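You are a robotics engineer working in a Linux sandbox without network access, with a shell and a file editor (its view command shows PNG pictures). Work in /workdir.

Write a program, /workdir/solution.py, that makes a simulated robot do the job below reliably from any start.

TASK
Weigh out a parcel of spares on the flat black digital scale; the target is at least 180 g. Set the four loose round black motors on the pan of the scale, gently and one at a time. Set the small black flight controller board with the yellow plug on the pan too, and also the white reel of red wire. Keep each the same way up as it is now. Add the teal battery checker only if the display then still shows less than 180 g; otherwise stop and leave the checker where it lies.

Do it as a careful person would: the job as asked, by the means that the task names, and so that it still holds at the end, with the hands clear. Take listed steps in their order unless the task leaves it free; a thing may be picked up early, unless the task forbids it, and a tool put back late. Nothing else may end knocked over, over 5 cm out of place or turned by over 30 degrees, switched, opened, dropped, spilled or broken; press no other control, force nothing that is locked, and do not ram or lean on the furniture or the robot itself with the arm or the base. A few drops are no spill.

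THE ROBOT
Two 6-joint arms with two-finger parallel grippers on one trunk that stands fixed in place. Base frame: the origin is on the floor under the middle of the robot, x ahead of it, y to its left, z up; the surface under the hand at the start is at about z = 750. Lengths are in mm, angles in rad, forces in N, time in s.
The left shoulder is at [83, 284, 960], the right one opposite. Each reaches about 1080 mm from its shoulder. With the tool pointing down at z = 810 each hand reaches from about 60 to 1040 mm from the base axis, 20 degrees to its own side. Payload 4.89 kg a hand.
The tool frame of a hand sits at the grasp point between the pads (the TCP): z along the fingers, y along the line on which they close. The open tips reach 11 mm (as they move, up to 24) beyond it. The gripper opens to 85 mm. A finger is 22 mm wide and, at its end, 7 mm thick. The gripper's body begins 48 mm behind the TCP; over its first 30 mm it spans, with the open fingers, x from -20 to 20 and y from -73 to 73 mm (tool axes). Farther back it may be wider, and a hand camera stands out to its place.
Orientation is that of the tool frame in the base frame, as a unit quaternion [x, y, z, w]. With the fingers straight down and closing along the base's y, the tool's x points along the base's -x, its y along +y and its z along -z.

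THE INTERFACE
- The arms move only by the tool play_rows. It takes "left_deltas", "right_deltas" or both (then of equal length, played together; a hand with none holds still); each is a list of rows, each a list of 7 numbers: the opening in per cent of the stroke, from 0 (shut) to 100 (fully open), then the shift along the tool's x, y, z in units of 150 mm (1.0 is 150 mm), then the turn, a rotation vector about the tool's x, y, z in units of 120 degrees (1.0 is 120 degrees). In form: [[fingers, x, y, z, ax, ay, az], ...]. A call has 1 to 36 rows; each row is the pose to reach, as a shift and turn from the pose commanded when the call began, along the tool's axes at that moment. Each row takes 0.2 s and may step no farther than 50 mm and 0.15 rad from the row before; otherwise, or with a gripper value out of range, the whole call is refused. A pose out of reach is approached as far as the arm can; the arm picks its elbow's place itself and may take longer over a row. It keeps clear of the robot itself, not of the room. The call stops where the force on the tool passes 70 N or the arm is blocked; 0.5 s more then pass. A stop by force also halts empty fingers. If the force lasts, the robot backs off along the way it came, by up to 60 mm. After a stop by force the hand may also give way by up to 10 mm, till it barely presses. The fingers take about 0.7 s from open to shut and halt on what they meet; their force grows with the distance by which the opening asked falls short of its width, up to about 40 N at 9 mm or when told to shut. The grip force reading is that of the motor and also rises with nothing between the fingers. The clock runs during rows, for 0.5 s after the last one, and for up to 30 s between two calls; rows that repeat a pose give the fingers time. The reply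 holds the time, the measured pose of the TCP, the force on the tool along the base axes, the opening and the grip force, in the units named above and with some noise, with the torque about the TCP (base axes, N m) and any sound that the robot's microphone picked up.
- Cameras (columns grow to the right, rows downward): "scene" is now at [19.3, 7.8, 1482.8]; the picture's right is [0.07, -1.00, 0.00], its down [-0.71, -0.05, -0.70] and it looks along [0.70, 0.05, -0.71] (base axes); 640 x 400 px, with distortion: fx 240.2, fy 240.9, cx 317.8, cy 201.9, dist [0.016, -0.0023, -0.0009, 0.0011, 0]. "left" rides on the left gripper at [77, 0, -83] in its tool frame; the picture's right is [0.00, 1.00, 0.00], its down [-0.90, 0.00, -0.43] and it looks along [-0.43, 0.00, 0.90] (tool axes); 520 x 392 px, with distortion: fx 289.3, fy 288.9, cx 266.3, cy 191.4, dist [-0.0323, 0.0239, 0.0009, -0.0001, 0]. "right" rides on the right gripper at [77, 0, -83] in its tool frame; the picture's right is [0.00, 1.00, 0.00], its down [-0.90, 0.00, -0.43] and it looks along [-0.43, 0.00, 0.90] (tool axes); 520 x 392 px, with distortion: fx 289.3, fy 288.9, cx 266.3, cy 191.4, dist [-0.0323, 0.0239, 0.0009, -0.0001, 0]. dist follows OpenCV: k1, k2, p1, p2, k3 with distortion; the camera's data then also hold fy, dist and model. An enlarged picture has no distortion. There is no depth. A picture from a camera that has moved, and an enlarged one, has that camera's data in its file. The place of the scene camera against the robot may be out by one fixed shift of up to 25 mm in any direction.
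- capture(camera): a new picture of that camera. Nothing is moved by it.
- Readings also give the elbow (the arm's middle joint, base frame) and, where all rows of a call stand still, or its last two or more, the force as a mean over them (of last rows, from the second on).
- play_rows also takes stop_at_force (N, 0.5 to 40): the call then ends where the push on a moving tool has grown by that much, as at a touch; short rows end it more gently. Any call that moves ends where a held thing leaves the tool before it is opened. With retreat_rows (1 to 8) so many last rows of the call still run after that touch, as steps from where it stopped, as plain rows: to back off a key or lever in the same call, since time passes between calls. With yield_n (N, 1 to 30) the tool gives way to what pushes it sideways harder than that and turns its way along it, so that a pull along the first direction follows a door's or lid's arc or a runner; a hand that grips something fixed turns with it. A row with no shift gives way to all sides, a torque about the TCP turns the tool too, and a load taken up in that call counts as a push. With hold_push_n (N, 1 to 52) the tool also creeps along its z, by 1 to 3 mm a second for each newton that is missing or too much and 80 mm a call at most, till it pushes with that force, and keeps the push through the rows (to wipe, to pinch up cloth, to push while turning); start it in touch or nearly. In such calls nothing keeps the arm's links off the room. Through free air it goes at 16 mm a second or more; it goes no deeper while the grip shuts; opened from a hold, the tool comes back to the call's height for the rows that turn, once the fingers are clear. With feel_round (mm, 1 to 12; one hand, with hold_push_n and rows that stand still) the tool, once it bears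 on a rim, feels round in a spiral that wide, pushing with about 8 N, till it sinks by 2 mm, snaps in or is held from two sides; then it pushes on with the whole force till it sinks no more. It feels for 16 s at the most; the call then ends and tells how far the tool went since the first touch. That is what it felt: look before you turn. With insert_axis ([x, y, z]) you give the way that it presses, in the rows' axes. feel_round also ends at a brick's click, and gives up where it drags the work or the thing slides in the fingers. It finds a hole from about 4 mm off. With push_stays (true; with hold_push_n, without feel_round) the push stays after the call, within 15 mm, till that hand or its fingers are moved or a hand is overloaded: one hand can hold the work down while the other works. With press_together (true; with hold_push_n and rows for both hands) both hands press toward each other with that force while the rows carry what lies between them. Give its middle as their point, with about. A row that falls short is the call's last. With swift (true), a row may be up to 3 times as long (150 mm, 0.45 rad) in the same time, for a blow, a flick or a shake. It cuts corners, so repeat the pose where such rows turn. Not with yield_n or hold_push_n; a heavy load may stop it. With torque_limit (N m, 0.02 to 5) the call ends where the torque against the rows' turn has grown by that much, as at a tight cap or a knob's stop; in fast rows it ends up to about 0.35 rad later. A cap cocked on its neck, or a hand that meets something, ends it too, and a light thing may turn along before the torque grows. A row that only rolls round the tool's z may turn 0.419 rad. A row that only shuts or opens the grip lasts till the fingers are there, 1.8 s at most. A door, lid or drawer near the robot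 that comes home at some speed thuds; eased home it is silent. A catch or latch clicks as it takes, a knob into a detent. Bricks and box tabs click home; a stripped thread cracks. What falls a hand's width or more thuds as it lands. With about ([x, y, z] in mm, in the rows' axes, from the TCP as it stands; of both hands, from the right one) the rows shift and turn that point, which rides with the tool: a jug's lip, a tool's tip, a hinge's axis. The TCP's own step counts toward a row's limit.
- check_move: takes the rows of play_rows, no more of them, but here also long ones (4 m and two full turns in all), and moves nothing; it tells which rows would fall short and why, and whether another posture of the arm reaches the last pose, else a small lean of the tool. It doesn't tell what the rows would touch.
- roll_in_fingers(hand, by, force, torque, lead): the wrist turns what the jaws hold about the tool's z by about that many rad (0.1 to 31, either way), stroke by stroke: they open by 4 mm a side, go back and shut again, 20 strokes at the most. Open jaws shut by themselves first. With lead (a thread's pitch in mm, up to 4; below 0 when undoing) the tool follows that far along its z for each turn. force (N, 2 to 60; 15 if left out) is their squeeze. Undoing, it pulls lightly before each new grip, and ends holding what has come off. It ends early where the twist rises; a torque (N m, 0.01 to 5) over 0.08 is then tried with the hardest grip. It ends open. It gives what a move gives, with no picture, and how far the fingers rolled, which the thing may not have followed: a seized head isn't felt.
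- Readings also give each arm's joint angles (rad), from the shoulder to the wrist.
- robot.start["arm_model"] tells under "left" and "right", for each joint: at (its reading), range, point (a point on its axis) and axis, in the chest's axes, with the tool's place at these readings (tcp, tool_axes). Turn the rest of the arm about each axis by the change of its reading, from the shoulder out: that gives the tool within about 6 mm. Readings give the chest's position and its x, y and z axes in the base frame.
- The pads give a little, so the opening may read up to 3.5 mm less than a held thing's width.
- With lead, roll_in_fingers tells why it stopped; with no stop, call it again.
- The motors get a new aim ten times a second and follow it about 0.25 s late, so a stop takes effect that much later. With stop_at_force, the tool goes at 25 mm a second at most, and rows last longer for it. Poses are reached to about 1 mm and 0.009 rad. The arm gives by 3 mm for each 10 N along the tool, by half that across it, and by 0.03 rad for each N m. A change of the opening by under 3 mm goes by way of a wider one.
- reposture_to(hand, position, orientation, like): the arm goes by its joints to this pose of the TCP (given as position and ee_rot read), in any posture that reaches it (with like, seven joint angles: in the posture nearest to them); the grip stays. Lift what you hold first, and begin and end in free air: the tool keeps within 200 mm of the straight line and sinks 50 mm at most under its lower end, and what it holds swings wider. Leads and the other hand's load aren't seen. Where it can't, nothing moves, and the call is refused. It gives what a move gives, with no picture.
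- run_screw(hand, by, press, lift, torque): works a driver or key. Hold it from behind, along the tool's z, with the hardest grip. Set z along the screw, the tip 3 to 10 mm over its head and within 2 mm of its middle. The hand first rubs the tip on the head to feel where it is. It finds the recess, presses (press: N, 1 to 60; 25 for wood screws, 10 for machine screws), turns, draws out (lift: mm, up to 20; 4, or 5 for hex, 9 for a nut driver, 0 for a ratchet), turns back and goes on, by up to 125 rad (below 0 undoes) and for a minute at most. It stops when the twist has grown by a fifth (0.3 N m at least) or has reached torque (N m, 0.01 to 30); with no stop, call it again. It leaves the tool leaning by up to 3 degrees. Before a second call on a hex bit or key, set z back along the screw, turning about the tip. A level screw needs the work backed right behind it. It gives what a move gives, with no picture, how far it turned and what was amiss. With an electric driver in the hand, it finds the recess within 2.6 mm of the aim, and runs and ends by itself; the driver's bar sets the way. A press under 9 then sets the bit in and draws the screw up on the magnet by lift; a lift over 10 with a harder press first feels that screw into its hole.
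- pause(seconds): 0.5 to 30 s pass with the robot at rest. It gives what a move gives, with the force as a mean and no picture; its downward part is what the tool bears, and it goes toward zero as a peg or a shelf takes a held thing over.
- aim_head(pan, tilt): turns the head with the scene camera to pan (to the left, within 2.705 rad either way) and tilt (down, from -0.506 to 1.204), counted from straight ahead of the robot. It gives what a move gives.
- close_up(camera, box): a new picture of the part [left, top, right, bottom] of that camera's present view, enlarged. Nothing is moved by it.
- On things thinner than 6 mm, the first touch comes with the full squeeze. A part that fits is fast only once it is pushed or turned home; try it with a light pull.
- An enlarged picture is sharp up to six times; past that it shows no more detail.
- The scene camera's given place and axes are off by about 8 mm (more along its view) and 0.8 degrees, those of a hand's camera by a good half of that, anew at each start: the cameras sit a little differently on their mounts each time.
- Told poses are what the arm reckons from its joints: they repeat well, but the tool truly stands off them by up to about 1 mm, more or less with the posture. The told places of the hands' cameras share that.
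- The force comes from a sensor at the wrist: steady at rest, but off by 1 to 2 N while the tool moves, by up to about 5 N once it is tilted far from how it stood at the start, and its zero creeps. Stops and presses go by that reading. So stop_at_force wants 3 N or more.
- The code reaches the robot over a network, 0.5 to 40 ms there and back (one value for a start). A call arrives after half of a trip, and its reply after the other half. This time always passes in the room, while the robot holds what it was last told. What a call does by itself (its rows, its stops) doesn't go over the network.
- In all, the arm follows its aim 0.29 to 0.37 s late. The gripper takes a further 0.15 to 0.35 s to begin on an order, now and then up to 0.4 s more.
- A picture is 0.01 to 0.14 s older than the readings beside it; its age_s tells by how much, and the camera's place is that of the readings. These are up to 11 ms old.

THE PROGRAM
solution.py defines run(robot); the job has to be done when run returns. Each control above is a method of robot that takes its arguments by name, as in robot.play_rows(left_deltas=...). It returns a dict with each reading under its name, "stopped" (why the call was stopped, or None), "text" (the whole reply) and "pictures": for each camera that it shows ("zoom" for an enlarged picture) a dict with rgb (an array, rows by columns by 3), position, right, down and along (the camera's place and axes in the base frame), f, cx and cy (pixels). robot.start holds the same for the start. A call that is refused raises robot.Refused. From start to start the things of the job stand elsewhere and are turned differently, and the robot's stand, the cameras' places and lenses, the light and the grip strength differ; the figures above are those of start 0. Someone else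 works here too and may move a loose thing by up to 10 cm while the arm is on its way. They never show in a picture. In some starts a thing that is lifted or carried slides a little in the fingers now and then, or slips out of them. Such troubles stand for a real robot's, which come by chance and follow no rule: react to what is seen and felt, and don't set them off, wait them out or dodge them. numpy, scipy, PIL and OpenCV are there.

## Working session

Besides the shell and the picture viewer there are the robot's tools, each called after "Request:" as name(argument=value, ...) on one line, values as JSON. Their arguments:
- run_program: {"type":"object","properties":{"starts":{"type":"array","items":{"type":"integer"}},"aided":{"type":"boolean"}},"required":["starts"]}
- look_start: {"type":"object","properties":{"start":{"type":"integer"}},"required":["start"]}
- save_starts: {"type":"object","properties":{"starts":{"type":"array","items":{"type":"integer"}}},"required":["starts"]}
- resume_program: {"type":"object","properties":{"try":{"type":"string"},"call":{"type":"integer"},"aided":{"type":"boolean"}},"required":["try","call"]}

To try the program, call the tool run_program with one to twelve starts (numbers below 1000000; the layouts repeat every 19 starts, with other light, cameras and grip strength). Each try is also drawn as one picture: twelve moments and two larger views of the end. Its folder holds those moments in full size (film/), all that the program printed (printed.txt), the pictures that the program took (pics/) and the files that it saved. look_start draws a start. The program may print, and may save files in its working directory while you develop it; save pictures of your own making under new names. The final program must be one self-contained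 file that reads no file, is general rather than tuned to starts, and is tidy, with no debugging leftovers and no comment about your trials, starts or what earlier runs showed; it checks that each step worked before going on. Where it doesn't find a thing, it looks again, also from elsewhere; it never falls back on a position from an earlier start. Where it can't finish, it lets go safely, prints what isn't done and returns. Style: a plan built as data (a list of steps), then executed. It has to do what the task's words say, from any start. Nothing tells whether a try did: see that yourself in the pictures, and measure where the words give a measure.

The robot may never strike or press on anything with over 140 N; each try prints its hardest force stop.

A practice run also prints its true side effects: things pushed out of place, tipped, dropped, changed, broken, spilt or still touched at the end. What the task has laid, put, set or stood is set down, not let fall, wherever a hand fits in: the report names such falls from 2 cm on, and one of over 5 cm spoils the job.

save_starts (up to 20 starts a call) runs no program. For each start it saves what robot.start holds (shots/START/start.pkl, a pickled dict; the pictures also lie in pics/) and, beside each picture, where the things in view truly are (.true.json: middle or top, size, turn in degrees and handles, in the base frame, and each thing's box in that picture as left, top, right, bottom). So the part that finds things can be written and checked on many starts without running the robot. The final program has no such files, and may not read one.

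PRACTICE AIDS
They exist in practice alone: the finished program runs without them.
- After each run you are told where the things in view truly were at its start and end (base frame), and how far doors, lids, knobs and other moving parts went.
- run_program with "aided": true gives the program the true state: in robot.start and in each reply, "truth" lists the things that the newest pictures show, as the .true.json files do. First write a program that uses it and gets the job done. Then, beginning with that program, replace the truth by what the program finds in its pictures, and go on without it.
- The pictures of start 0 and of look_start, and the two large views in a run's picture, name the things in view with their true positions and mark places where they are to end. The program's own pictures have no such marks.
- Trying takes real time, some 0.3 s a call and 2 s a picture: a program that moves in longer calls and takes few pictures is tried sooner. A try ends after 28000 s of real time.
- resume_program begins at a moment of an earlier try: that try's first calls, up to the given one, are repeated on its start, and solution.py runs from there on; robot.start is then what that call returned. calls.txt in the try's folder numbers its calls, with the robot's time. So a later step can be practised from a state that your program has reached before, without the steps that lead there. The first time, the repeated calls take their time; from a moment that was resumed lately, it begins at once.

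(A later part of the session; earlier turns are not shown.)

View /workdir/view/sc0.png

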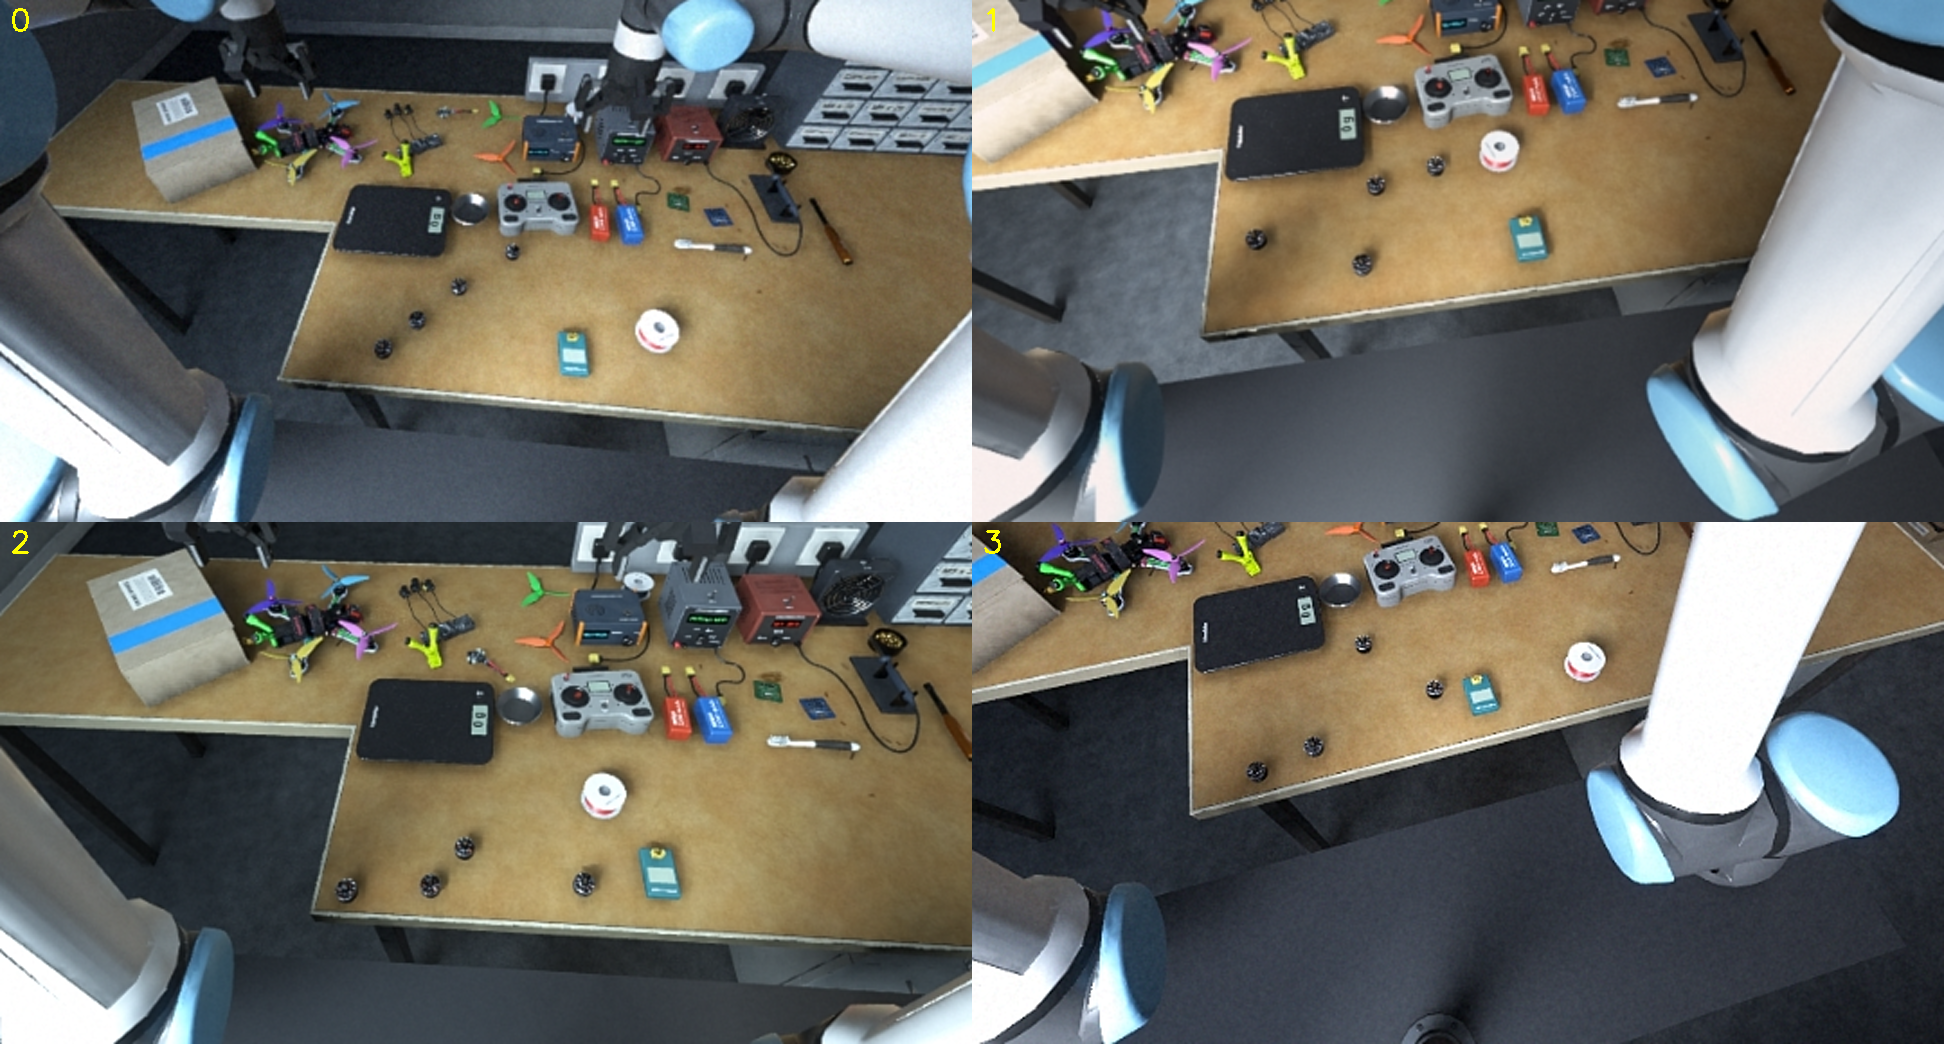

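View /workdir/view/sc4.png

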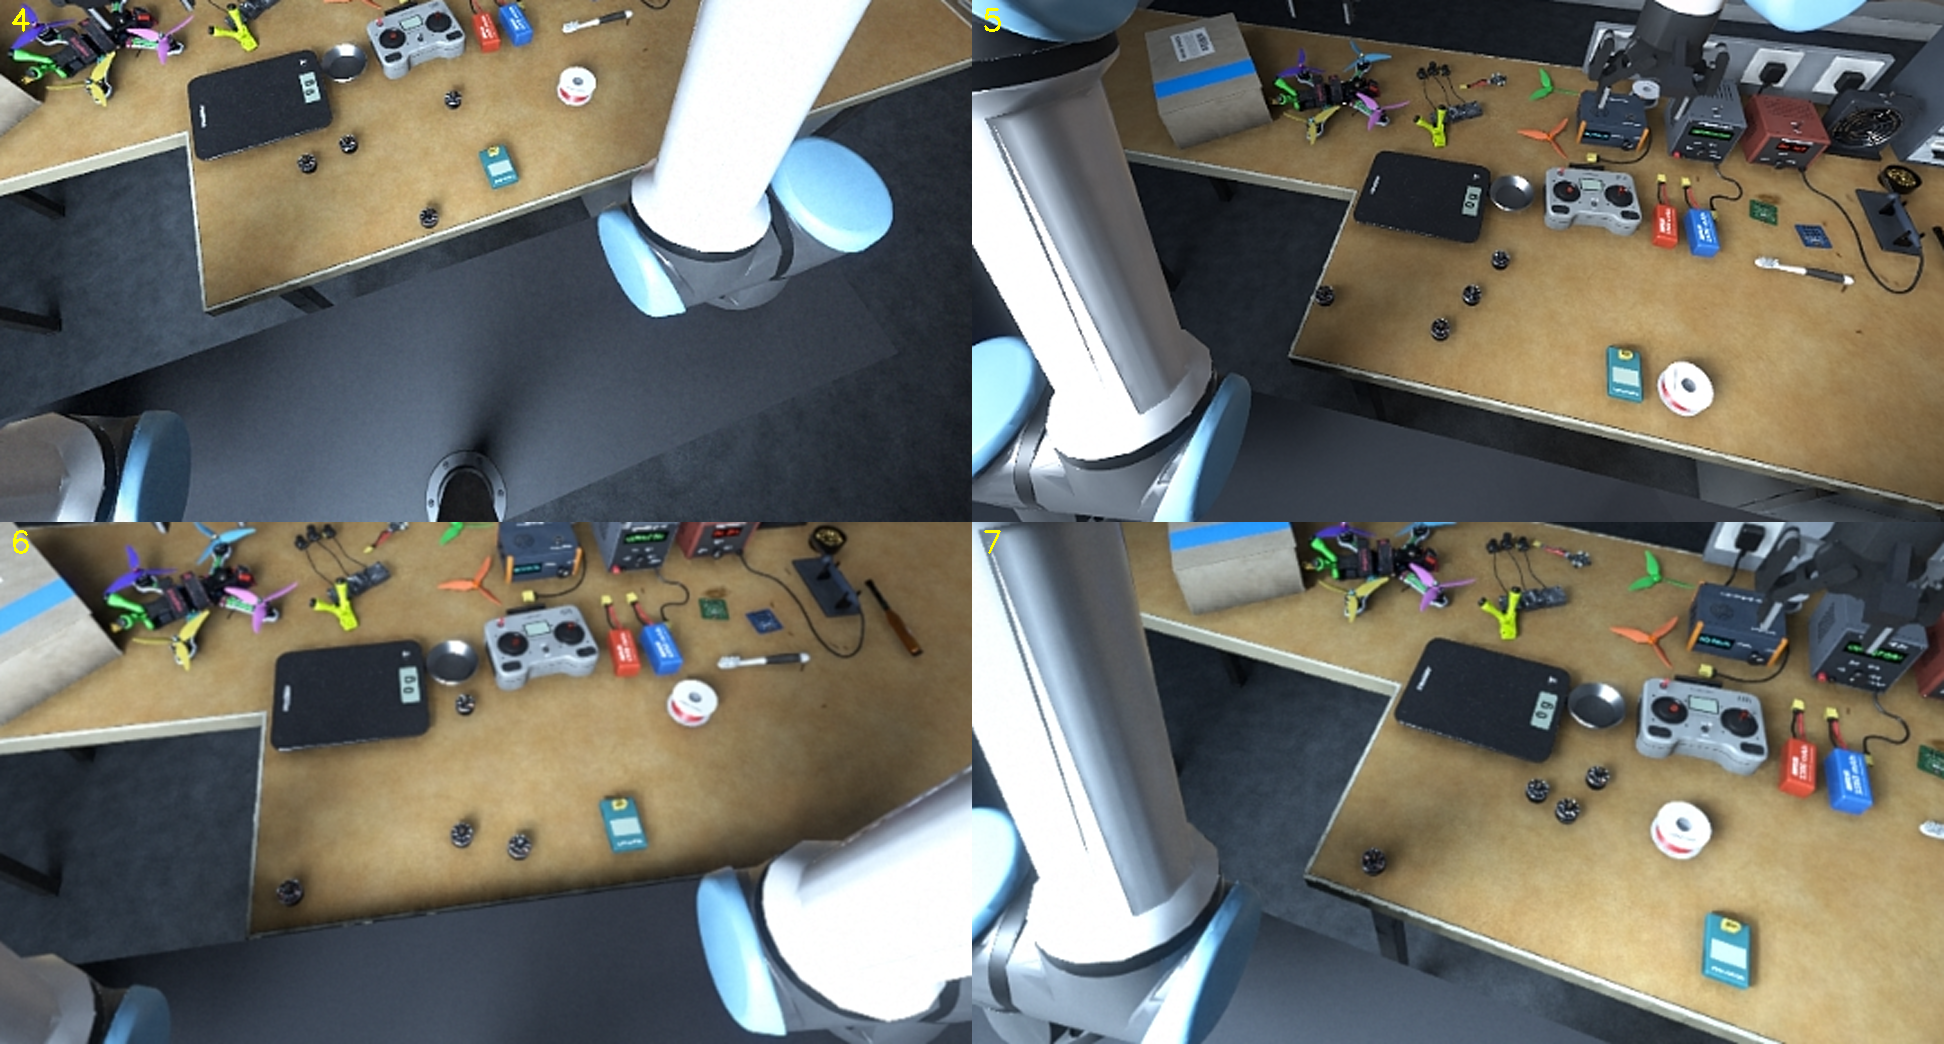

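```bash
cd /workdir; cat > common.py <<'EOF'
import pickle,cv2,numpy as np,json
def project(p,P):
    P=np.asarray(P,float); d=P-np.asarray(p['position'])
    z=d@np.asarray(p['along']); x=d@np.asarray(p['right'])/z; y=d@np.asarray(p['down'])/z
    k=p.get('dist')
    if k is not None:
        k1,k2,p1,p2,k3=k; r2=x*x+y*y; s=1+k1*r2+k2*r2*r2+k3*r2**3
        x,y=x*s+2*p1*x*y+p2*(r2+2*x*x), y*s+p1*(r2+2*y*y)+2*p2*x*y
    return np.stack([p['f']*x+p['cx'],p.get('fy',p['f'])*y+p['cy']],-1)
def ortho(p,x0,x1,y0,y1,z,res):
    xs=np.arange(x1,x0,-res); ys=np.arange(y1,y0,-res)
    X,Y=np.meshgrid(xs,ys,indexing='ij')
    uv=project(p,np.stack([X,Y,np.full_like(X,z)],-1)).astype(np.float32)
    return cv2.remap(p['rgb'],uv[...,0],uv[...,1],cv2.INTER_CUBIC)
def loadpic(path):
    p=json.load(open(path[:-4]+'.json'))
    for k in ('position','right','down','along'): p[k]=np.array(p[k])
    p['rgb']=cv2.imread(path)[:,:,::-1].copy()
    return p
EOF
python3 -c "
from common import *
ims=[]
for i in range(7,19):
    s=pickle.load(open(f'shots/{i}/start.pkl','rb'))
    im=ortho(s['pictures']['scene'],150,1080,-500,380,755,2)[:,:,::-1].copy()
    cv2.putText(im,str(i),(10,30),0,1,(0,255,255),2)
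    ims.append(im)
cv2.imwrite('view/o.png',np.vstack([np.hstack(ims[k:k+4]) for k in (0,4,8)]))
for i in range(19):
    T=[]
    for c in ['scene','left','right']:
        T+=json.load(open(f'shots/{i}/pics/000_{c}.true.json'))['things']
    pan=[t for t in T if t['name']=='digital scale pan'][0]['top']
    b=[t for t in T if t['name'].startswith('flight')][0]
    r=[t for t in T if t['name']=='wire reel'][0]
    print(i,pan,'board',b['centre'][:2],np.array(b['centre'][:2])-pan[:2],b['yaw'],'reel',r['centre'][:2],[ (t['name'],t['centre'],t['size'],t['yaw']) for t in T if 'check' in t['name']][:1])
"
```

```text
0 [540.0, 215.0, 768.0] board [897.0, 125.0] [357. -90.] 59.0 reel [345.0, -279.0] []
1 [540.0, 165.0, 768.0] board [924.0, 98.0] [384. -67.] 50.0 reel [453.0, -178.0] []
2 [540.0, 115.0, 768.0] board [689.0, 13.0] [ 149. -102.] 12.0 reel [410.0, -177.0] []
3 [590.0, 165.0, 768.0] board [1009.0, 120.0] [419. -45.] -158.0 reel [361.0, -376.0] []
4 [540.0, 165.0, 768.0] board [936.0, 115.0] [396. -50.] -30.0 reel [397.0, -369.0] []
5 [540.0, 165.0, 768.0] board [892.0, 69.0] [352. -96.] -101.0 reel [295.0, -266.0] []
6 [490.0, 115.0, 768.0] board [850.0, 16.0] [360. -99.] -82.0 reel [410.0, -386.0] []
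7 [540.0, 165.0, 768.0] board [899.0, 87.0] [359. -78.] -144.0 reel [421.0, -131.0] []
8 [590.0, 215.0, 768.0] board [962.0, 128.0] [372. -87.] -86.0 reel [336.0, -263.0] []
9 [540.0, 165.0, 768.0] board [931.0, 116.0] [391. -49.] 15.0 reel [328.0, -363.0] []
10 [540.0, 165.0, 768.0] board [952.0, 100.0] [412. -65.] -84.0 reel [362.0, -355.0] []
11 [540.0, 165.0, 768.0] board [916.0, 105.0] [376. -60.] -102.0 reel [408.0, -306.0] []
12 [490.0, 215.0, 768.0] board [893.0, 165.0] [403. -50.] -85.0 reel [338.0, -186.0] []
13 [540.0, 215.0, 768.0] board [937.0, 172.0] [397. -43.] 166.0 reel [257.0, -271.0] []
14 [590.0, 165.0, 768.0] board [988.0, 117.0] [398. -48.] 171.0 reel [446.0, -211.0] []
15 [490.0, 115.0, 768.0] board [916.0, 186.0] [426.  71.] -91.0 reel [322.0, -407.0] []
16 [540.0, 115.0, 768.0] board [905.0, 43.0] [365. -72.] -85.0 reel [399.0, -338.0] []
17 [540.0, 115.0, 768.0] board [906.0, 47.0] [366. -68.] 78.0 reel [456.0, -240.0] []
18 [540.0, 165.0, 768.0] board [954.0, 118.0] [414. -47.] -151.0 reel [349.0, -342.0] []
```

View /workdir/view/o.png

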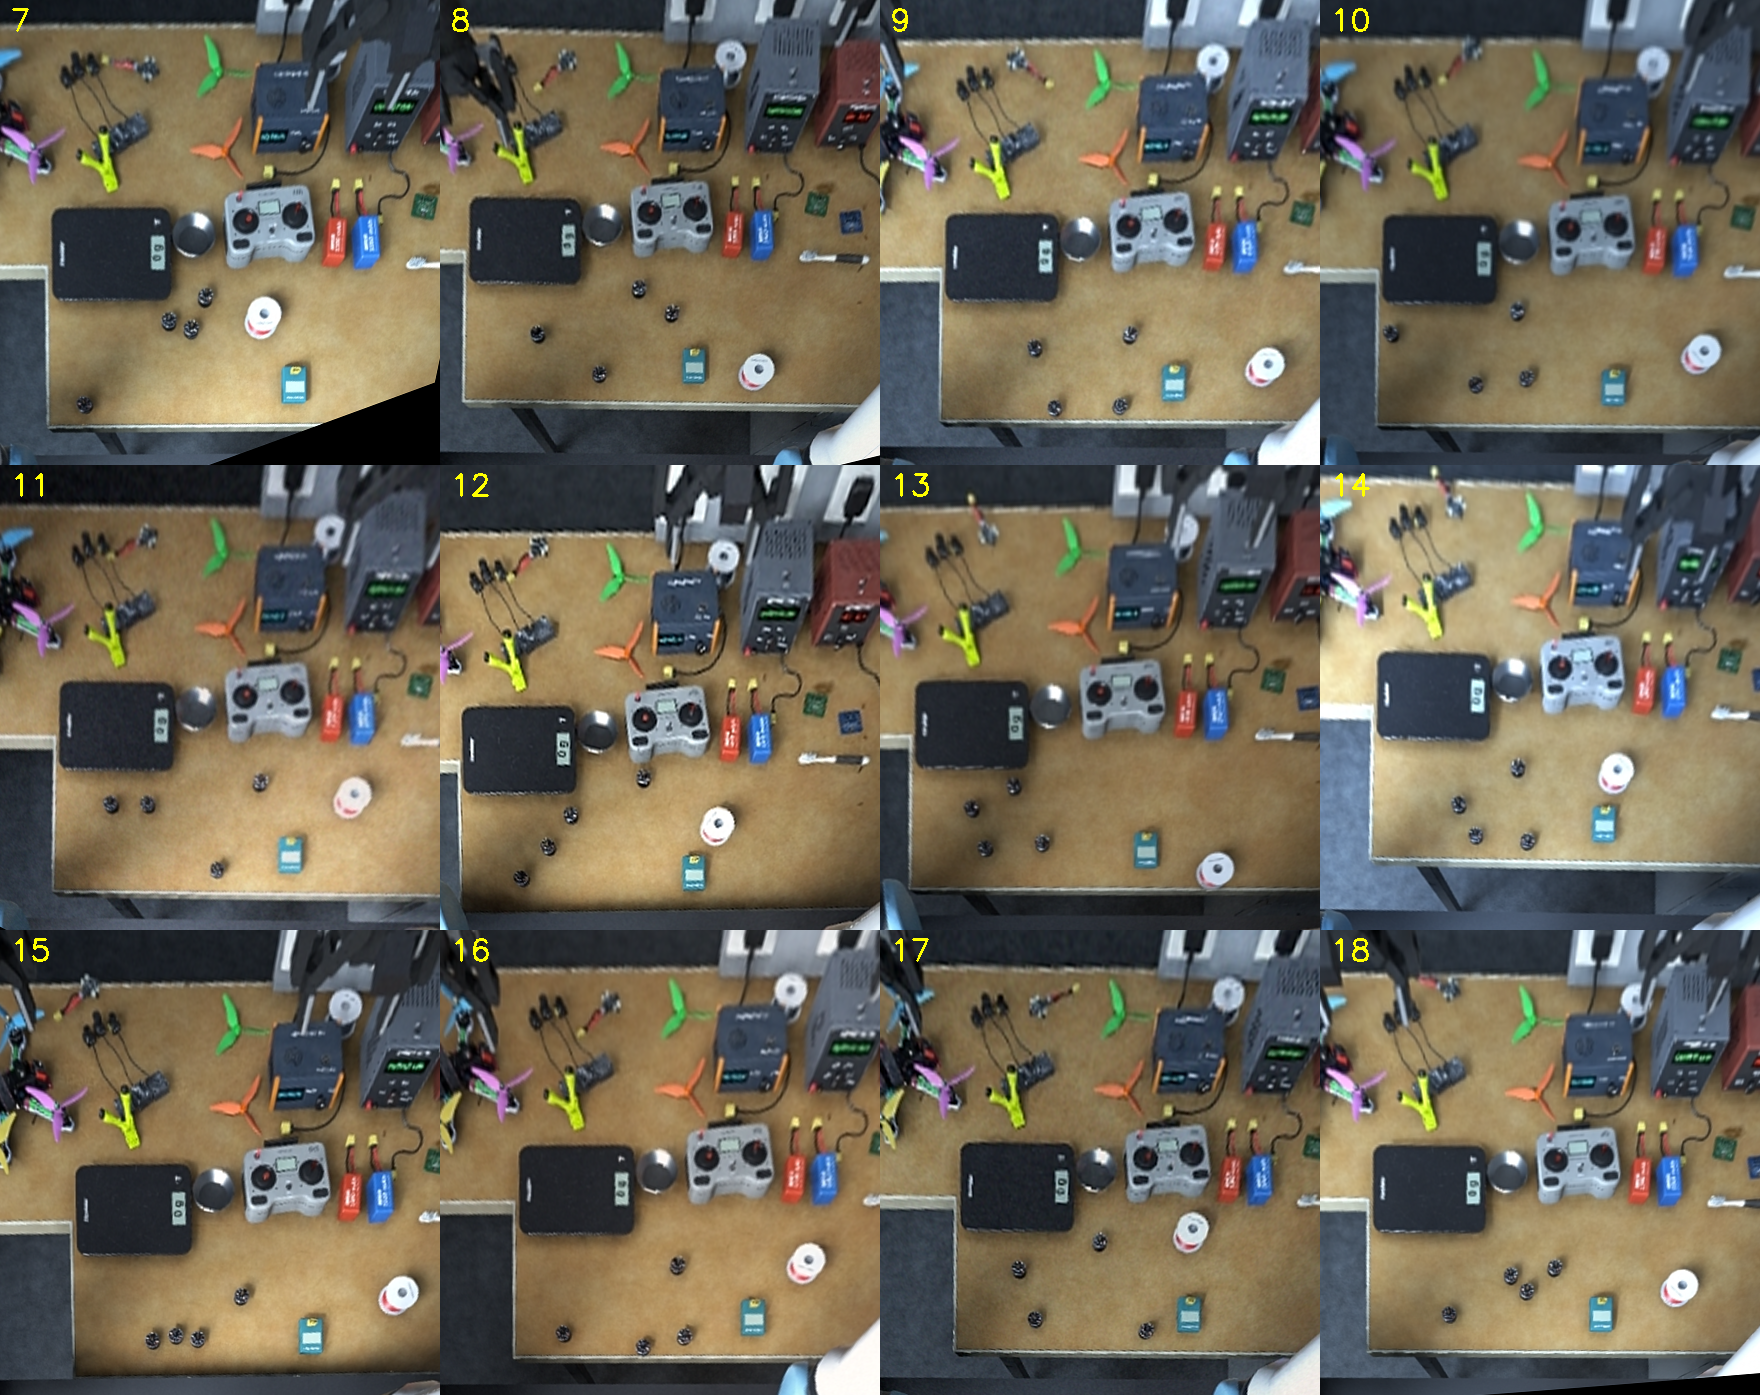

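```bash
cd /workdir; cat > solution.py <<'EOF'
import numpy as np, cv2, math
from scipy.spatial.transform import Rotation as Rot
DOWN=np.diag([-1.,1,-1])
def project(p,P):
    P=np.asarray(P,float); d=P-np.asarray(p['position'])
    z=d@np.asarray(p['along']); x=d@np.asarray(p['right'])/z; y=d@np.asarray(p['down'])/z
    k=p.get('dist')
    if k is not None:
        k1,k2,p1,p2,k3=k; r2=x*x+y*y; s=1+k1*r2+k2*r2*r2+k3*r2**3
        x,y=x*s+2*p1*x*y+p2*(r2+2*x*x), y*s+p1*(r2+2*y*y)+2*p2*x*y
    return np.stack([p['f']*x+p['cx'],p.get('fy',p['f'])*y+p['cy']],-1)
class B:
    def __init__(s,robot): s.r=robot; s.last=robot.start; s.truth={}; s.note(robot.start)
    def note(s,r):
        s.last=r
        T=r.get('truth')
        if T:
            if isinstance(T,dict): T=T.get('things',T)
            for t in T:
                if isinstance(t,dict): s.truth[(t['name'],tuple(t.get('centre',t.get('top',[]))))]=t
        return r
    def pose(s,h): return np.array(s.last[h+'_position']),Rot.from_quat(s.last[h+'_ee_rot']).as_matrix()
    def move(s,h,p,R,op=100,**kw):
        p0,R0=s.pose(h); d=R0.T@(np.array(p)-p0); w=Rot.from_matrix(R0.T@R).as_rotvec()
        n=max(1,math.ceil(np.linalg.norm(d)/40),math.ceil(np.linalg.norm(w)/0.12))
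        rows=[[op,*(d*k/n/150),*(w*k/n/(2*np.pi/3))] for k in range(1,n+1)]
        rows.append(rows[-1])
        r=s.note(s.r.play_rows(**{h+'_deltas':[[float(v) for v in q] for q in rows]},**kw))
        print(h,p,r[h+'_position'],r['stopped'],r['clock'],list(r.get('pictures',{})))
        return r
    def zoom(s,cam,pic,P,half):
        u,v=project(pic,P); 
        H,W=pic['rgb'].shape[:2]
        box=[int(max(0,u-half)),int(max(0,v-half*.75)),int(min(W,u+half)),int(min(H,v+half*.75))]
        r=s.note(s.r.close_up(camera=cam,box=box)); z=r['pictures']['zoom']
        print(box,{k:(v if k!='rgb' else v.shape) for k,v in z.items()})
def run(robot):
    b=B(robot)
    print(type(robot.start['truth']), str(robot.start['truth'])[:300])
    T=list(b.truth.values())
    get=lambda n:[t for t in T if t['name']==n][0]
    pan=np.array(get('digital scale pan')['top']); board=np.array(get('flight controller board')['centre']); reel=np.array(get('wire reel')['centre']); mot=np.array(get('spare motor')['centre'])
    r=b.move('right',[400,-450,1000],DOWN)
    print(r['text'])
    r=b.move('left',[pan[0],450,1000],DOWN)
    sp=b.note(robot.capture(camera='scene'))['pictures']['scene']
    b.zoom('scene',sp,board,50)
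    b.zoom('scene',sp,pan,50)
    b.zoom('scene',sp,[380,-50,750],110)
    for h,P,half in [('left',pan+[0,-90,0],60),('left',board,90),('left',mot,50),('right',reel,80),('right',np.array([320,-190,760.]),90)]:
        if h=='right': b.move('left',[pan[0],450,1000],DOWN)
        b.move(h,[P[0]+40-(60 if P[0]>850 else 0),P[1],P[2]+130],DOWN)
        pic=b.note(robot.capture(camera=h))['pictures'][h]
        b.zoom(h,pic,P,half)
        b.move(h,[P[0]+40-(160 if P[0]>850 else 0),P[1],P[2]+200],DOWN)
    for t in b.truth.values():
        if any(w in t['name'] for w in ('flight','board','reel','check','scale','spare')): print(t)
    print(sorted({t['name'] for t in b.truth.values()}))
EOF
```

```text
(no output)
```

Request:
run_program(starts=[0], aided=true)

```text
start 0: the program crashed; ended at 4 s after 6 calls; force stops 0; side effects: none; picture: runs/002_start0/film.png
truly, at the start (base frame, mm): wire reel middle [345.0, -279.0, 764.0], turned -63.0 degrees; digital scale pan top [540.0, 215.0, 768.0], turned 0.0 degrees; flight controller board middle [897.0, 125.0, 754.0], turned 59.0 degrees; spare motor middle [481.0, -43.0, 752.0], turned 162.0 degrees; spare motor middle [282.0, 166.0, 752.0], turned -128.0 degrees; pitch stick middle [589.0, -134.0, 804.0], turned to 0.0 degrees (shut -25.0, open 25.0); pitch stick gimbal middle [589.0, -134.0, 786.0], turned to -0.0 degrees (shut -22.0, open 22.0); radio power switch middle [559.0, -93.0, 799.0], turned to -18.0 degrees (shut -18.0, open 18.0); power supply switch middle [759.0, -289.0, 866.0], turned to -18.0 degrees (shut -18.0, open 18.0); battery pack middle [560.0, -215.0, 764.0], turned -4.0 degrees; black battery wire middle [629.0, -215.0, 758.0]; red battery wire middle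 [628.0, -225.0, 758.0]; battery pack middle [558.0, -272.0, 766.0], turned 3.0 degrees; black battery wire middle [628.0, -263.0, 758.0]; throttle stick middle [571.0, -48.0, 802.0], turned to -25.0 degrees (shut -25.0, open 25.0); red battery wire middle [629.0, -274.0, 758.0]
truly, at the end (base frame, mm): wire reel middle [345.0, -279.0, 764.0], turned -63.0 degrees; digital scale pan top [540.0, 215.0, 768.0], turned 0.0 degrees; flight controller board middle [897.0, 125.0, 754.0], turned 59.0 degrees; spare motor middle [481.0, -43.0, 752.0], turned 162.0 degrees; spare motor middle [401.0, 53.0, 752.0], turned -100.0 degrees; spare motor middle [334.0, 118.0, 752.0], turned -27.0 degrees; spare motor middle [282.0, 166.0, 752.0], turned -128.0 degrees; blue prop nut middle [651.0, 448.0, 789.0], turned -90.0 degrees; yellow propeller middle [647.0, 460.0, 784.0], turned -90.0 degrees; rear right motor middle [651.0, 448.0, 772.0], turned to -0.0 degrees (shut 0.0, open 360.0); drone's battery socket middle [688.0, 538.0, 791.0], turned 61.0 degrees; flux brush middle [525.0, -426.0, 758.0], turned 88.0 degrees; black drone power wire middle [711.0, 520.0, 781.0]; front battery strap middle [746.0, 432.0, 796.0], turned to 0.0 degrees (shut -20.0, open 20.0); green prop nut middle [715.0, 331.0, 789.0], turned -90.0 degrees; rear battery strap middle [749.0, 470.0, 786.0], turned to 0.0 degrees (shut -20.0, open 20.0)
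truly, parts that move: pitch stick turns from -25 (shut) to 25 (open) degrees: 0 at the start, 0 to 0 on the way, 0 at the end; pitch stick gimbal turns from -22 (shut) to 22 (open) degrees: -0 at the start, -0 to -0 on the way, -0 at the end; radio power switch turns from -18 (shut) to 18 (open) degrees: -18 at the start, -18 to -18 on the way, -18 at the end; power supply switch turns from -18 (shut) to 18 (open) degrees: -18 at the start, -18 to -18 on the way, -18 at the end; throttle stick turns from -25 (shut) to 25 (open) degrees: -25 at the start, -25 to -25 on the way, -25 at the end; rear right motor turns from 0 (shut) to 360 (open) degrees: -0 at the start, -0 to -0 on the way, -0 at the end; front battery strap turns from -20 (shut) to 20 (open) degrees: 0 at the start, 0 to 0 on the way, 0 at the end; front right motor turns from 0 (shut) to 360 (open) degrees: -0 at the start, -0 to -0 on the way, -0 at the end
ion: [610.2, 377.8, 1022.1]
left_ee_rot: [0.0, 1.0, 0.0, 0.0]
left_contact_force: [-0.2, 0.5, -0.5]
left_moment: [-0.06, -0.03, -0.02]
left_gripper_width: 85.2
left_grasp_force: 0.2
left_joint angles: [-0.169, 0.143, 0.0, 1.73, 1.873, 1.571, -0.169]
left_elbow: [121.0, 423.0, 1380.9]
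right_position: [399.5, -449.8, 999.6]
right_ee_rot: [0.0, 1.0, 0.0, 0.0]
right_contact_force: [0.2, 0.7, 0.1]
right_moment: [-0.09, 0.05, -0.01]
right_gripper_width: 85.2
right_grasp_force: 0.1
right_joint angles: [-0.492, -0.393, 0.0, 2.25, 1.857, 1.571, -0.492]
right_elbow: [-80.0, -337.2, 1353.0]
right joints allow a turn about the tool's z of: [3.491, -2.443]
chest position: [0.0, 0.1, 959.9]
chest axes: [[1.0, -0.0001, 0.0], [0.0001, 1.0, 0.0], [0.0, 0.0, 1.0]]
head pan, tilt: [0.073, 0.796]
left [np.float64(540.0), 450, 1000] [539.7, 449.9, 999.8] None 3.9 []
[256, 138, 356, 213] {'position': array([  19.3,    7.7, 1482.8]), 'right': array([ 7.410e-02, -9.973e-01, -1.000e-04]), 'down': array([-0.7125, -0.0529, -0.6997]), 'along': array([ 0.6978,  0.0519, -0.7144]), 'f': 1276.3, 'cx': 382.7, 'cy': 338.0, 'age_s': 0.039, 'rgb': (397, 640, 3)}
[222, 196, 322, 271] {'position': array([  19.3,    7.8, 1482.8]), 'right': array([ 7.410e-02, -9.973e-01, -1.000e-04]), 'down': array([-0.7125, -0.0529, -0.6997]), 'along': array([ 0.6978,  0.0519, -0.7144]), 'f': 1276.3, 'cx': 563.0, 'cy': 30.9, 'age_s': 0.036, 'rgb': (397, 640, 3)}
[234, 200, 454, 365] {'position': array([  19.3,    7.8, 1482.8]), 'right': array([ 0.0741, -0.9973,  0.    ]), 'down': array([-0.7125, -0.0529, -0.6997]), 'along': array([ 0.6978,  0.0518, -0.7144]), 'f': 582.2, 'cx': 257.3, 'cy': 4.5, 'age_s': 0.032, 'rgb': (397, 640, 3)}
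Traceback (most recent call last):
  File "solution.py", line 52, in run
    b.move(h,[P[0]+40-(60 if P[0]>850 else 0),P[1],P[2]+130],DOWN)
    ~~~~~~^^^^^^^^^^^^^^^^^^^^^^^^^^^^^^^^^^^^^^^^^^^^^^^^^^^^^^^^
  File "solution.py", line 24, in move
    p0,R0=s.pose(h); d=R0.T@(np.array(p)-p0); w=Rot.from_matrix(R0.T@R).as_rotvec()
          ~~~~~~^^^
  File "solution.py", line 22, in pose
    def pose(s,h): return np.array(s.last[h+'_position']),Rot.from_quat(s.last[h+'_ee_rot']).as_matrix()
                                   ~~~~~~^^^^^^^^^^^^^^^
KeyError: 'left_position'
```

```bash
cd /workdir; sed -i 's/^        s.last=r$/        s.last={**s.last,**r}/; s/^    print(r\[.text.\])//' solution.py; sed -i "s/^        print(box,.*//" solution.py; ls runs/002_start0 runs/002_start0/pics; cat runs/002_start0/calls.txt
```

```text
runs/002_start0:
calls.txt
film
film.png
pics
printed.txt
solution.py

runs/002_start0/pics:
000_left.json
000_left.png
000_right.json
000_right.png
000_scene.json
000_scene.png
003_scene.json
003_scene.png
004_zoom.json
004_zoom.png
005_zoom.json
005_zoom.png
006_zoom.json
006_zoom.png
1 2.5 s play_rows
2 3.9 s play_rows
3 3.9 s capture
4 3.9 s close_up
5 4.0 s close_up
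6 4.0 s close_up
```

Request:
run_program(starts=[0], aided=true)

```text
start 0: the program ran to its end; ended at 26 s after 28 calls; force stops 0; side effects: none; picture: runs/003_start0/film.png
truly, at the start (base frame, mm): wire reel middle [345.0, -279.0, 764.0], turned -63.0 degrees; digital scale pan top [540.0, 215.0, 768.0], turned 0.0 degrees; flight controller board middle [897.0, 125.0, 754.0], turned 59.0 degrees; spare motor middle [481.0, -43.0, 752.0], turned 162.0 degrees; spare motor middle [282.0, 166.0, 752.0], turned -128.0 degrees; pitch stick middle [589.0, -134.0, 804.0], turned to 0.0 degrees (shut -25.0, open 25.0); pitch stick gimbal middle [589.0, -134.0, 786.0], turned to -0.0 degrees (shut -22.0, open 22.0); radio power switch middle [559.0, -93.0, 799.0], turned to -18.0 degrees (shut -18.0, open 18.0); power supply switch middle [759.0, -289.0, 866.0], turned to -18.0 degrees (shut -18.0, open 18.0); battery pack middle [560.0, -215.0, 764.0], turned -4.0 degrees; black battery wire middle [629.0, -215.0, 758.0]; red battery wire middle [628.0, -225.0, 758.0]; battery pack middle [558.0, -272.0, 766.0], turned 3.0 degrees; black battery wire middle [628.0, -263.0, 758.0]; throttle stick middle [571.0, -48.0, 802.0], turned to -25.0 degrees (shut -25.0, open 25.0); red battery wire middle [629.0, -274.0, 758.0]
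truly, at the end (base frame, mm): wire reel middle [345.0, -279.0, 764.0], turned -63.0 degrees; digital scale pan top [540.0, 215.0, 768.0], turned 0.0 degrees; flight controller board middle [897.0, 125.0, 754.0], turned 59.0 degrees; spare motor middle [481.0, -43.0, 752.0], turned 162.0 degrees; spare motor middle [401.0, 53.0, 752.0], turned -100.0 degrees; spare motor middle [282.0, 166.0, 752.0], turned -128.0 degrees; battery checker middle [300.0, -140.0, 761.0], turned -90.0 degrees; rear right motor middle [651.0, 448.0, 772.0], turned to -0.0 degrees (shut 0.0, open 360.0); radio power switch middle [559.0, -93.0, 799.0], turned to -18.0 degrees (shut -18.0, open 18.0); spare motor's bell middle [481.0, -43.0, 762.0], turned to 0.0 degrees (shut 0.0, open 360.0); battery pack middle [560.0, -215.0, 764.0], turned -4.0 degrees; pitch stick middle [589.0, -134.0, 804.0], turned to 0.0 degrees (shut -25.0, open 25.0); battery pack middle [558.0, -272.0, 766.0], turned 3.0 degrees; front battery strap middle [746.0, 432.0, 796.0], turned to 0.0 degrees (shut -20.0, open 20.0); pitch stick gimbal middle [589.0, -134.0, 786.0], turned to -0.0 degrees (shut -22.0, open 22.0); rear battery strap middle [749.0, 470.0, 786.0], turned to 0.0 degrees (shut -20.0, open 20.0)
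truly, parts that move: pitch stick turns from -25 (shut) to 25 (open) degrees: 0 at the start, 0 to 0 on the way, 0 at the end; pitch stick gimbal turns from -22 (shut) to 22 (open) degrees: -0 at the start, -0 to -0 on the way, -0 at the end; radio power switch turns from -18 (shut) to 18 (open) degrees: -18 at the start, -18 to -18 on the way, -18 at the end; power supply switch turns from -18 (shut) to 18 (open) degrees: -18 at the start, -18 to -18 on the way, -18 at the end; throttle stick turns from -25 (shut) to 25 (open) degrees: -25 at the start, -25 to -25 on the way, -25 at the end; rear right motor turns from 0 (shut) to 360 (open) degrees: -0 at the start, -0 to -0 on the way, -0 at the end; front battery strap turns from -20 (shut) to 20 (open) degrees: 0 at the start, 0 to 0 on the way, 0 at the end; front right motor turns from 0 (shut) to 360 (open) degrees: -0 at the start, -0 to -0 on the way, -0 at the end
 162.0, 'tilt': 0, 'foot_top_z': [750.0, 753.0]}
{'name': 'spare motor', 'centre': [282.0, 166.0, 752.0], 'size': [25.0, 25.0, 3.0], 'yaw': -128.0, 'tilt': 0, 'foot_top_z': [750.0, 753.0]}
{'name': 'spare motor', 'centre': [401.0, 53.0, 752.0], 'size': [25.0, 25.0, 3.0], 'yaw': -100.0, 'tilt': 0, 'foot_top_z': [750.0, 753.0]}
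{'name': 'spare motor', 'centre': [334.0, 118.0, 752.0], 'size': [25.0, 25.0, 3.0], 'yaw': -27.0, 'tilt': 0, 'foot_top_z': [750.0, 753.0]}
{'name': 'digital scale tare button', 'centre': [595.0, 111.0, 769.0], 'handles': [[595.0, 111.0, 771.0]], 'moves': 'slides', 'axis': [0.0, 0.0, -1.0], 'now': -0.0, 'shut_open': [0.0, 2.0]}
{'name': 'digital scale', 'centre': [540.0, 197.0, 759.0], 'size': [170.0, 220.0, 18.0], 'yaw': 0.0, 'tilt': 0, 'foot_top_z': [750.0, 768.0]}
{'name': "spare motor's bell", 'centre': [401.0, 53.0, 762.0], 'moves': 'turns', 'axis': [0.0, 0.0, 1.0], 'pivot': [401.0, 53.0, 760.0], 'now': 0.0, 'shut_open': [0.0, 360.0]}
{'name': "spare motor's bell", 'centre': [481.0, -43.0, 762.0], 'moves': 'turns', 'axis': [0.0, 0.0, 1.0], 'pivot': [481.0, -43.0, 760.0], 'now': 0.0, 'shut_open': [0.0, 360.0]}
{'name': 'speed controller board', 'centre': [600.0, -460.0, 753.0], 'size': [44.0, 44.0, 5.0], 'yaw': -82.0, 'tilt': 0, 'foot_top_z': [750.0, 755.0]}
{'name': 'battery checker', 'centre': [300.0, -140.0, 761.0], 'size': [44.0, 66.0, 23.0], 'yaw': -90.0, 'tilt': 0, 'foot_top_z': [750.0, 773.0]}
['arm switch', 'battery checker', 'battery pack', 'black battery wire', 'black drone power wire', 'black power lead', 'blue prop nut', 'braided camera cable', "controller's yellow plug", 'digital scale', 'digital scale pan', 'digital scale tare button', "drone's battery socket", 'fan-cooled video transmitter', 'finned video transmitter', 'flight controller board', 'flux brush', 'front battery strap', 'front right motor', 'green clockwise propeller', 'green prop nut', 'lens cap', 'long mini camera', 'neon aerial holder', 'orange clockwise propeller', 'pink propeller', 'pitch stick', 'pitch stick gimbal', 'plain mini camera', 'power supply switch', 'racing drone', 'radio controller',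 'radio power switch', 'rear battery strap', 'rear right motor', 'red battery wire', 'red power lead', 'slim video transmitter', 'soldering iron cord', 'spare motor', "spare motor's bell", 'speed controller board', 'steel parts dish', 'test lead socket', 'throttle stick', 'throttle stick gimbal', 'wire reel', 'yellow propeller', 'yellow-trimmed mini camera']
```

```bash
cd /workdir; ls runs/003_start0/pics | grep png | tr '\n' ' '; grep -v "^{" runs/003_start0/printed.txt | cut -c1-200 | head -30; cat > mont.py <<'EOF'
import sys,cv2,numpy as np,glob
def mont(files,out,cols=3,w=640,h=400):
    ims=[]
    for f in files:
        im=cv2.imread(f) if isinstance(f,str) else f
        s=min(w/im.shape[1],h/im.shape[0]); im=cv2.resize(im,None,fx=s,fy=s,interpolation=cv2.INTER_AREA if s<1 else cv2.INTER_CUBIC)
        c=np.zeros((h,w,3),np.uint8); c[:im.shape[0],:im.shape[1]]=im[:h,:w]
        if isinstance(f,str): cv2.putText(c,'/'.join(f.split('/')[-3::2])[:-4],(4,14),0,.45,(0,255,255),1)
        ims.append(c)
    while len(ims)%cols: ims.append(np.zeros((h,w,3),np.uint8))
    cv2.imwrite(out,np.vstack([np.hstack(ims[i:i+cols]) for i in range(0,len(ims),cols)]))
if __name__=='__main__':
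    cols,w,h=map(int,sys.argv[1].split(','))
    mont(sys.argv[2:],'view/m.png',cols,w,h)
EOF
python3 mont.py 3,600,420 runs/003_start0/pics/*zoom.png runs/003_start0/pics/012_left.png
```

```text
000_left.png 000_right.png 000_scene.png 003_scene.png 004_zoom.png 005_zoom.png 006_zoom.png 008_left.png 009_zoom.png 013_left.png 014_zoom.png 017_left.png 018_zoom.png 024_right.png 025_zoom.png 029_right.png 030_zoom.png <class 'list'> [{'name': 'wire reel', 'centre': [345.0, -279.0, 764.0], 'size': [60.0, 58.0, 28.0], 'yaw': -63.0, 'tilt': 0, 'foot_top_z': [750.0, 778.0]}, {'name': 'digital scale pan', 'top': [540.0,
right [400, -450, 1000] [399.5, -449.8, 999.6] None 2.5 []
left [np.float64(540.0), 450, 1000] [539.7, 449.9, 999.8] None 3.9 []
left [np.float64(580.0), np.float64(125.0), np.float64(898.0)] [579.2, 125.0, 897.9] None 6.6 []
left [np.float64(580.0), np.float64(125.0), np.float64(968.0)] [580.2, 125.3, 967.8] None 7.9 []
left [np.float64(877.0), np.float64(125.0), np.float64(884.0)] [877.1, 125.1, 883.0] None 10.3 []
left [np.float64(777.0), np.float64(125.0), np.float64(954.0)] [777.1, 125.2, 954.7] None 12.0 []
left [np.float64(521.0), np.float64(-43.0), np.float64(882.0)] [520.8, -43.5, 882.8] None 14.5 []
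left [np.float64(521.0), np.float64(-43.0), np.float64(952.0)] [521.6, -43.2, 952.1] None 15.8 []
left [np.float64(540.0), 450, 1000] [539.5, 450.4, 999.6] None 19.2 []
right [np.float64(385.0), np.float64(-279.0), np.float64(894.0)] [385.4, -279.1, 894.0] None 21.2 []
right [np.float64(385.0), np.float64(-279.0), np.float64(964.0)] [384.7, -279.1, 964.4] None 22.5 []
left [np.float64(540.0), 450, 1000] [540.6, 450.0, 999.7] None 23.5 []
right [np.float64(360.0), np.float64(-190.0), np.float64(890.0)] [359.2, -189.8, 889.9] None 24.9 []
right [np.float64(360.0), np.float64(-190.0), np.float64(960.0)] [360.1, -190.9, 959.9] None 26.2 []
['arm switch', 'battery checker', 'battery pack', 'black battery wire', 'black drone power wire', 'black power lead', 'blue prop nut', 'braided camera cable', "controller's yellow plug", 'digital scal[ WARN:0@0.072] global loadsave.cpp:275 findDecoder imread_('runs/003_start0/pics/012_left.png'): can't open/read file: check file path/integrity
Traceback (most recent call last):
  File "/workdir/mont.py", line 14, in <module>
    mont(sys.argv[2:],'view/m.png',cols,w,h)
    ~~~~^^^^^^^^^^^^^^^^^^^^^^^^^^^^^^^^^^^^
  File "/workdir/mont.py", line 6, in mont
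    s=min(w/im.shape[1],h/im.shape[0]); im=cv2.resize(im,None,fx=s,fy=s,interpolation=cv2.INTER_AREA if s<1 else cv2.INTER_CUBIC)
            ^^^^^^^^
AttributeError: 'NoneType' object has no attribute 'shape'
```

View /workdir/view/m.png

```text
The path /workdir/view/m.png does not exist. Please provide a valid path.
```

```bash
cd /workdir; python3 mont.py 3,600,420 runs/003_start0/pics/*zoom.png runs/003_start0/pics/013_left.png; grep -E "^\{" runs/003_start0/printed.txt | grep -E "plug|lead"
```

```text
(no output)
```

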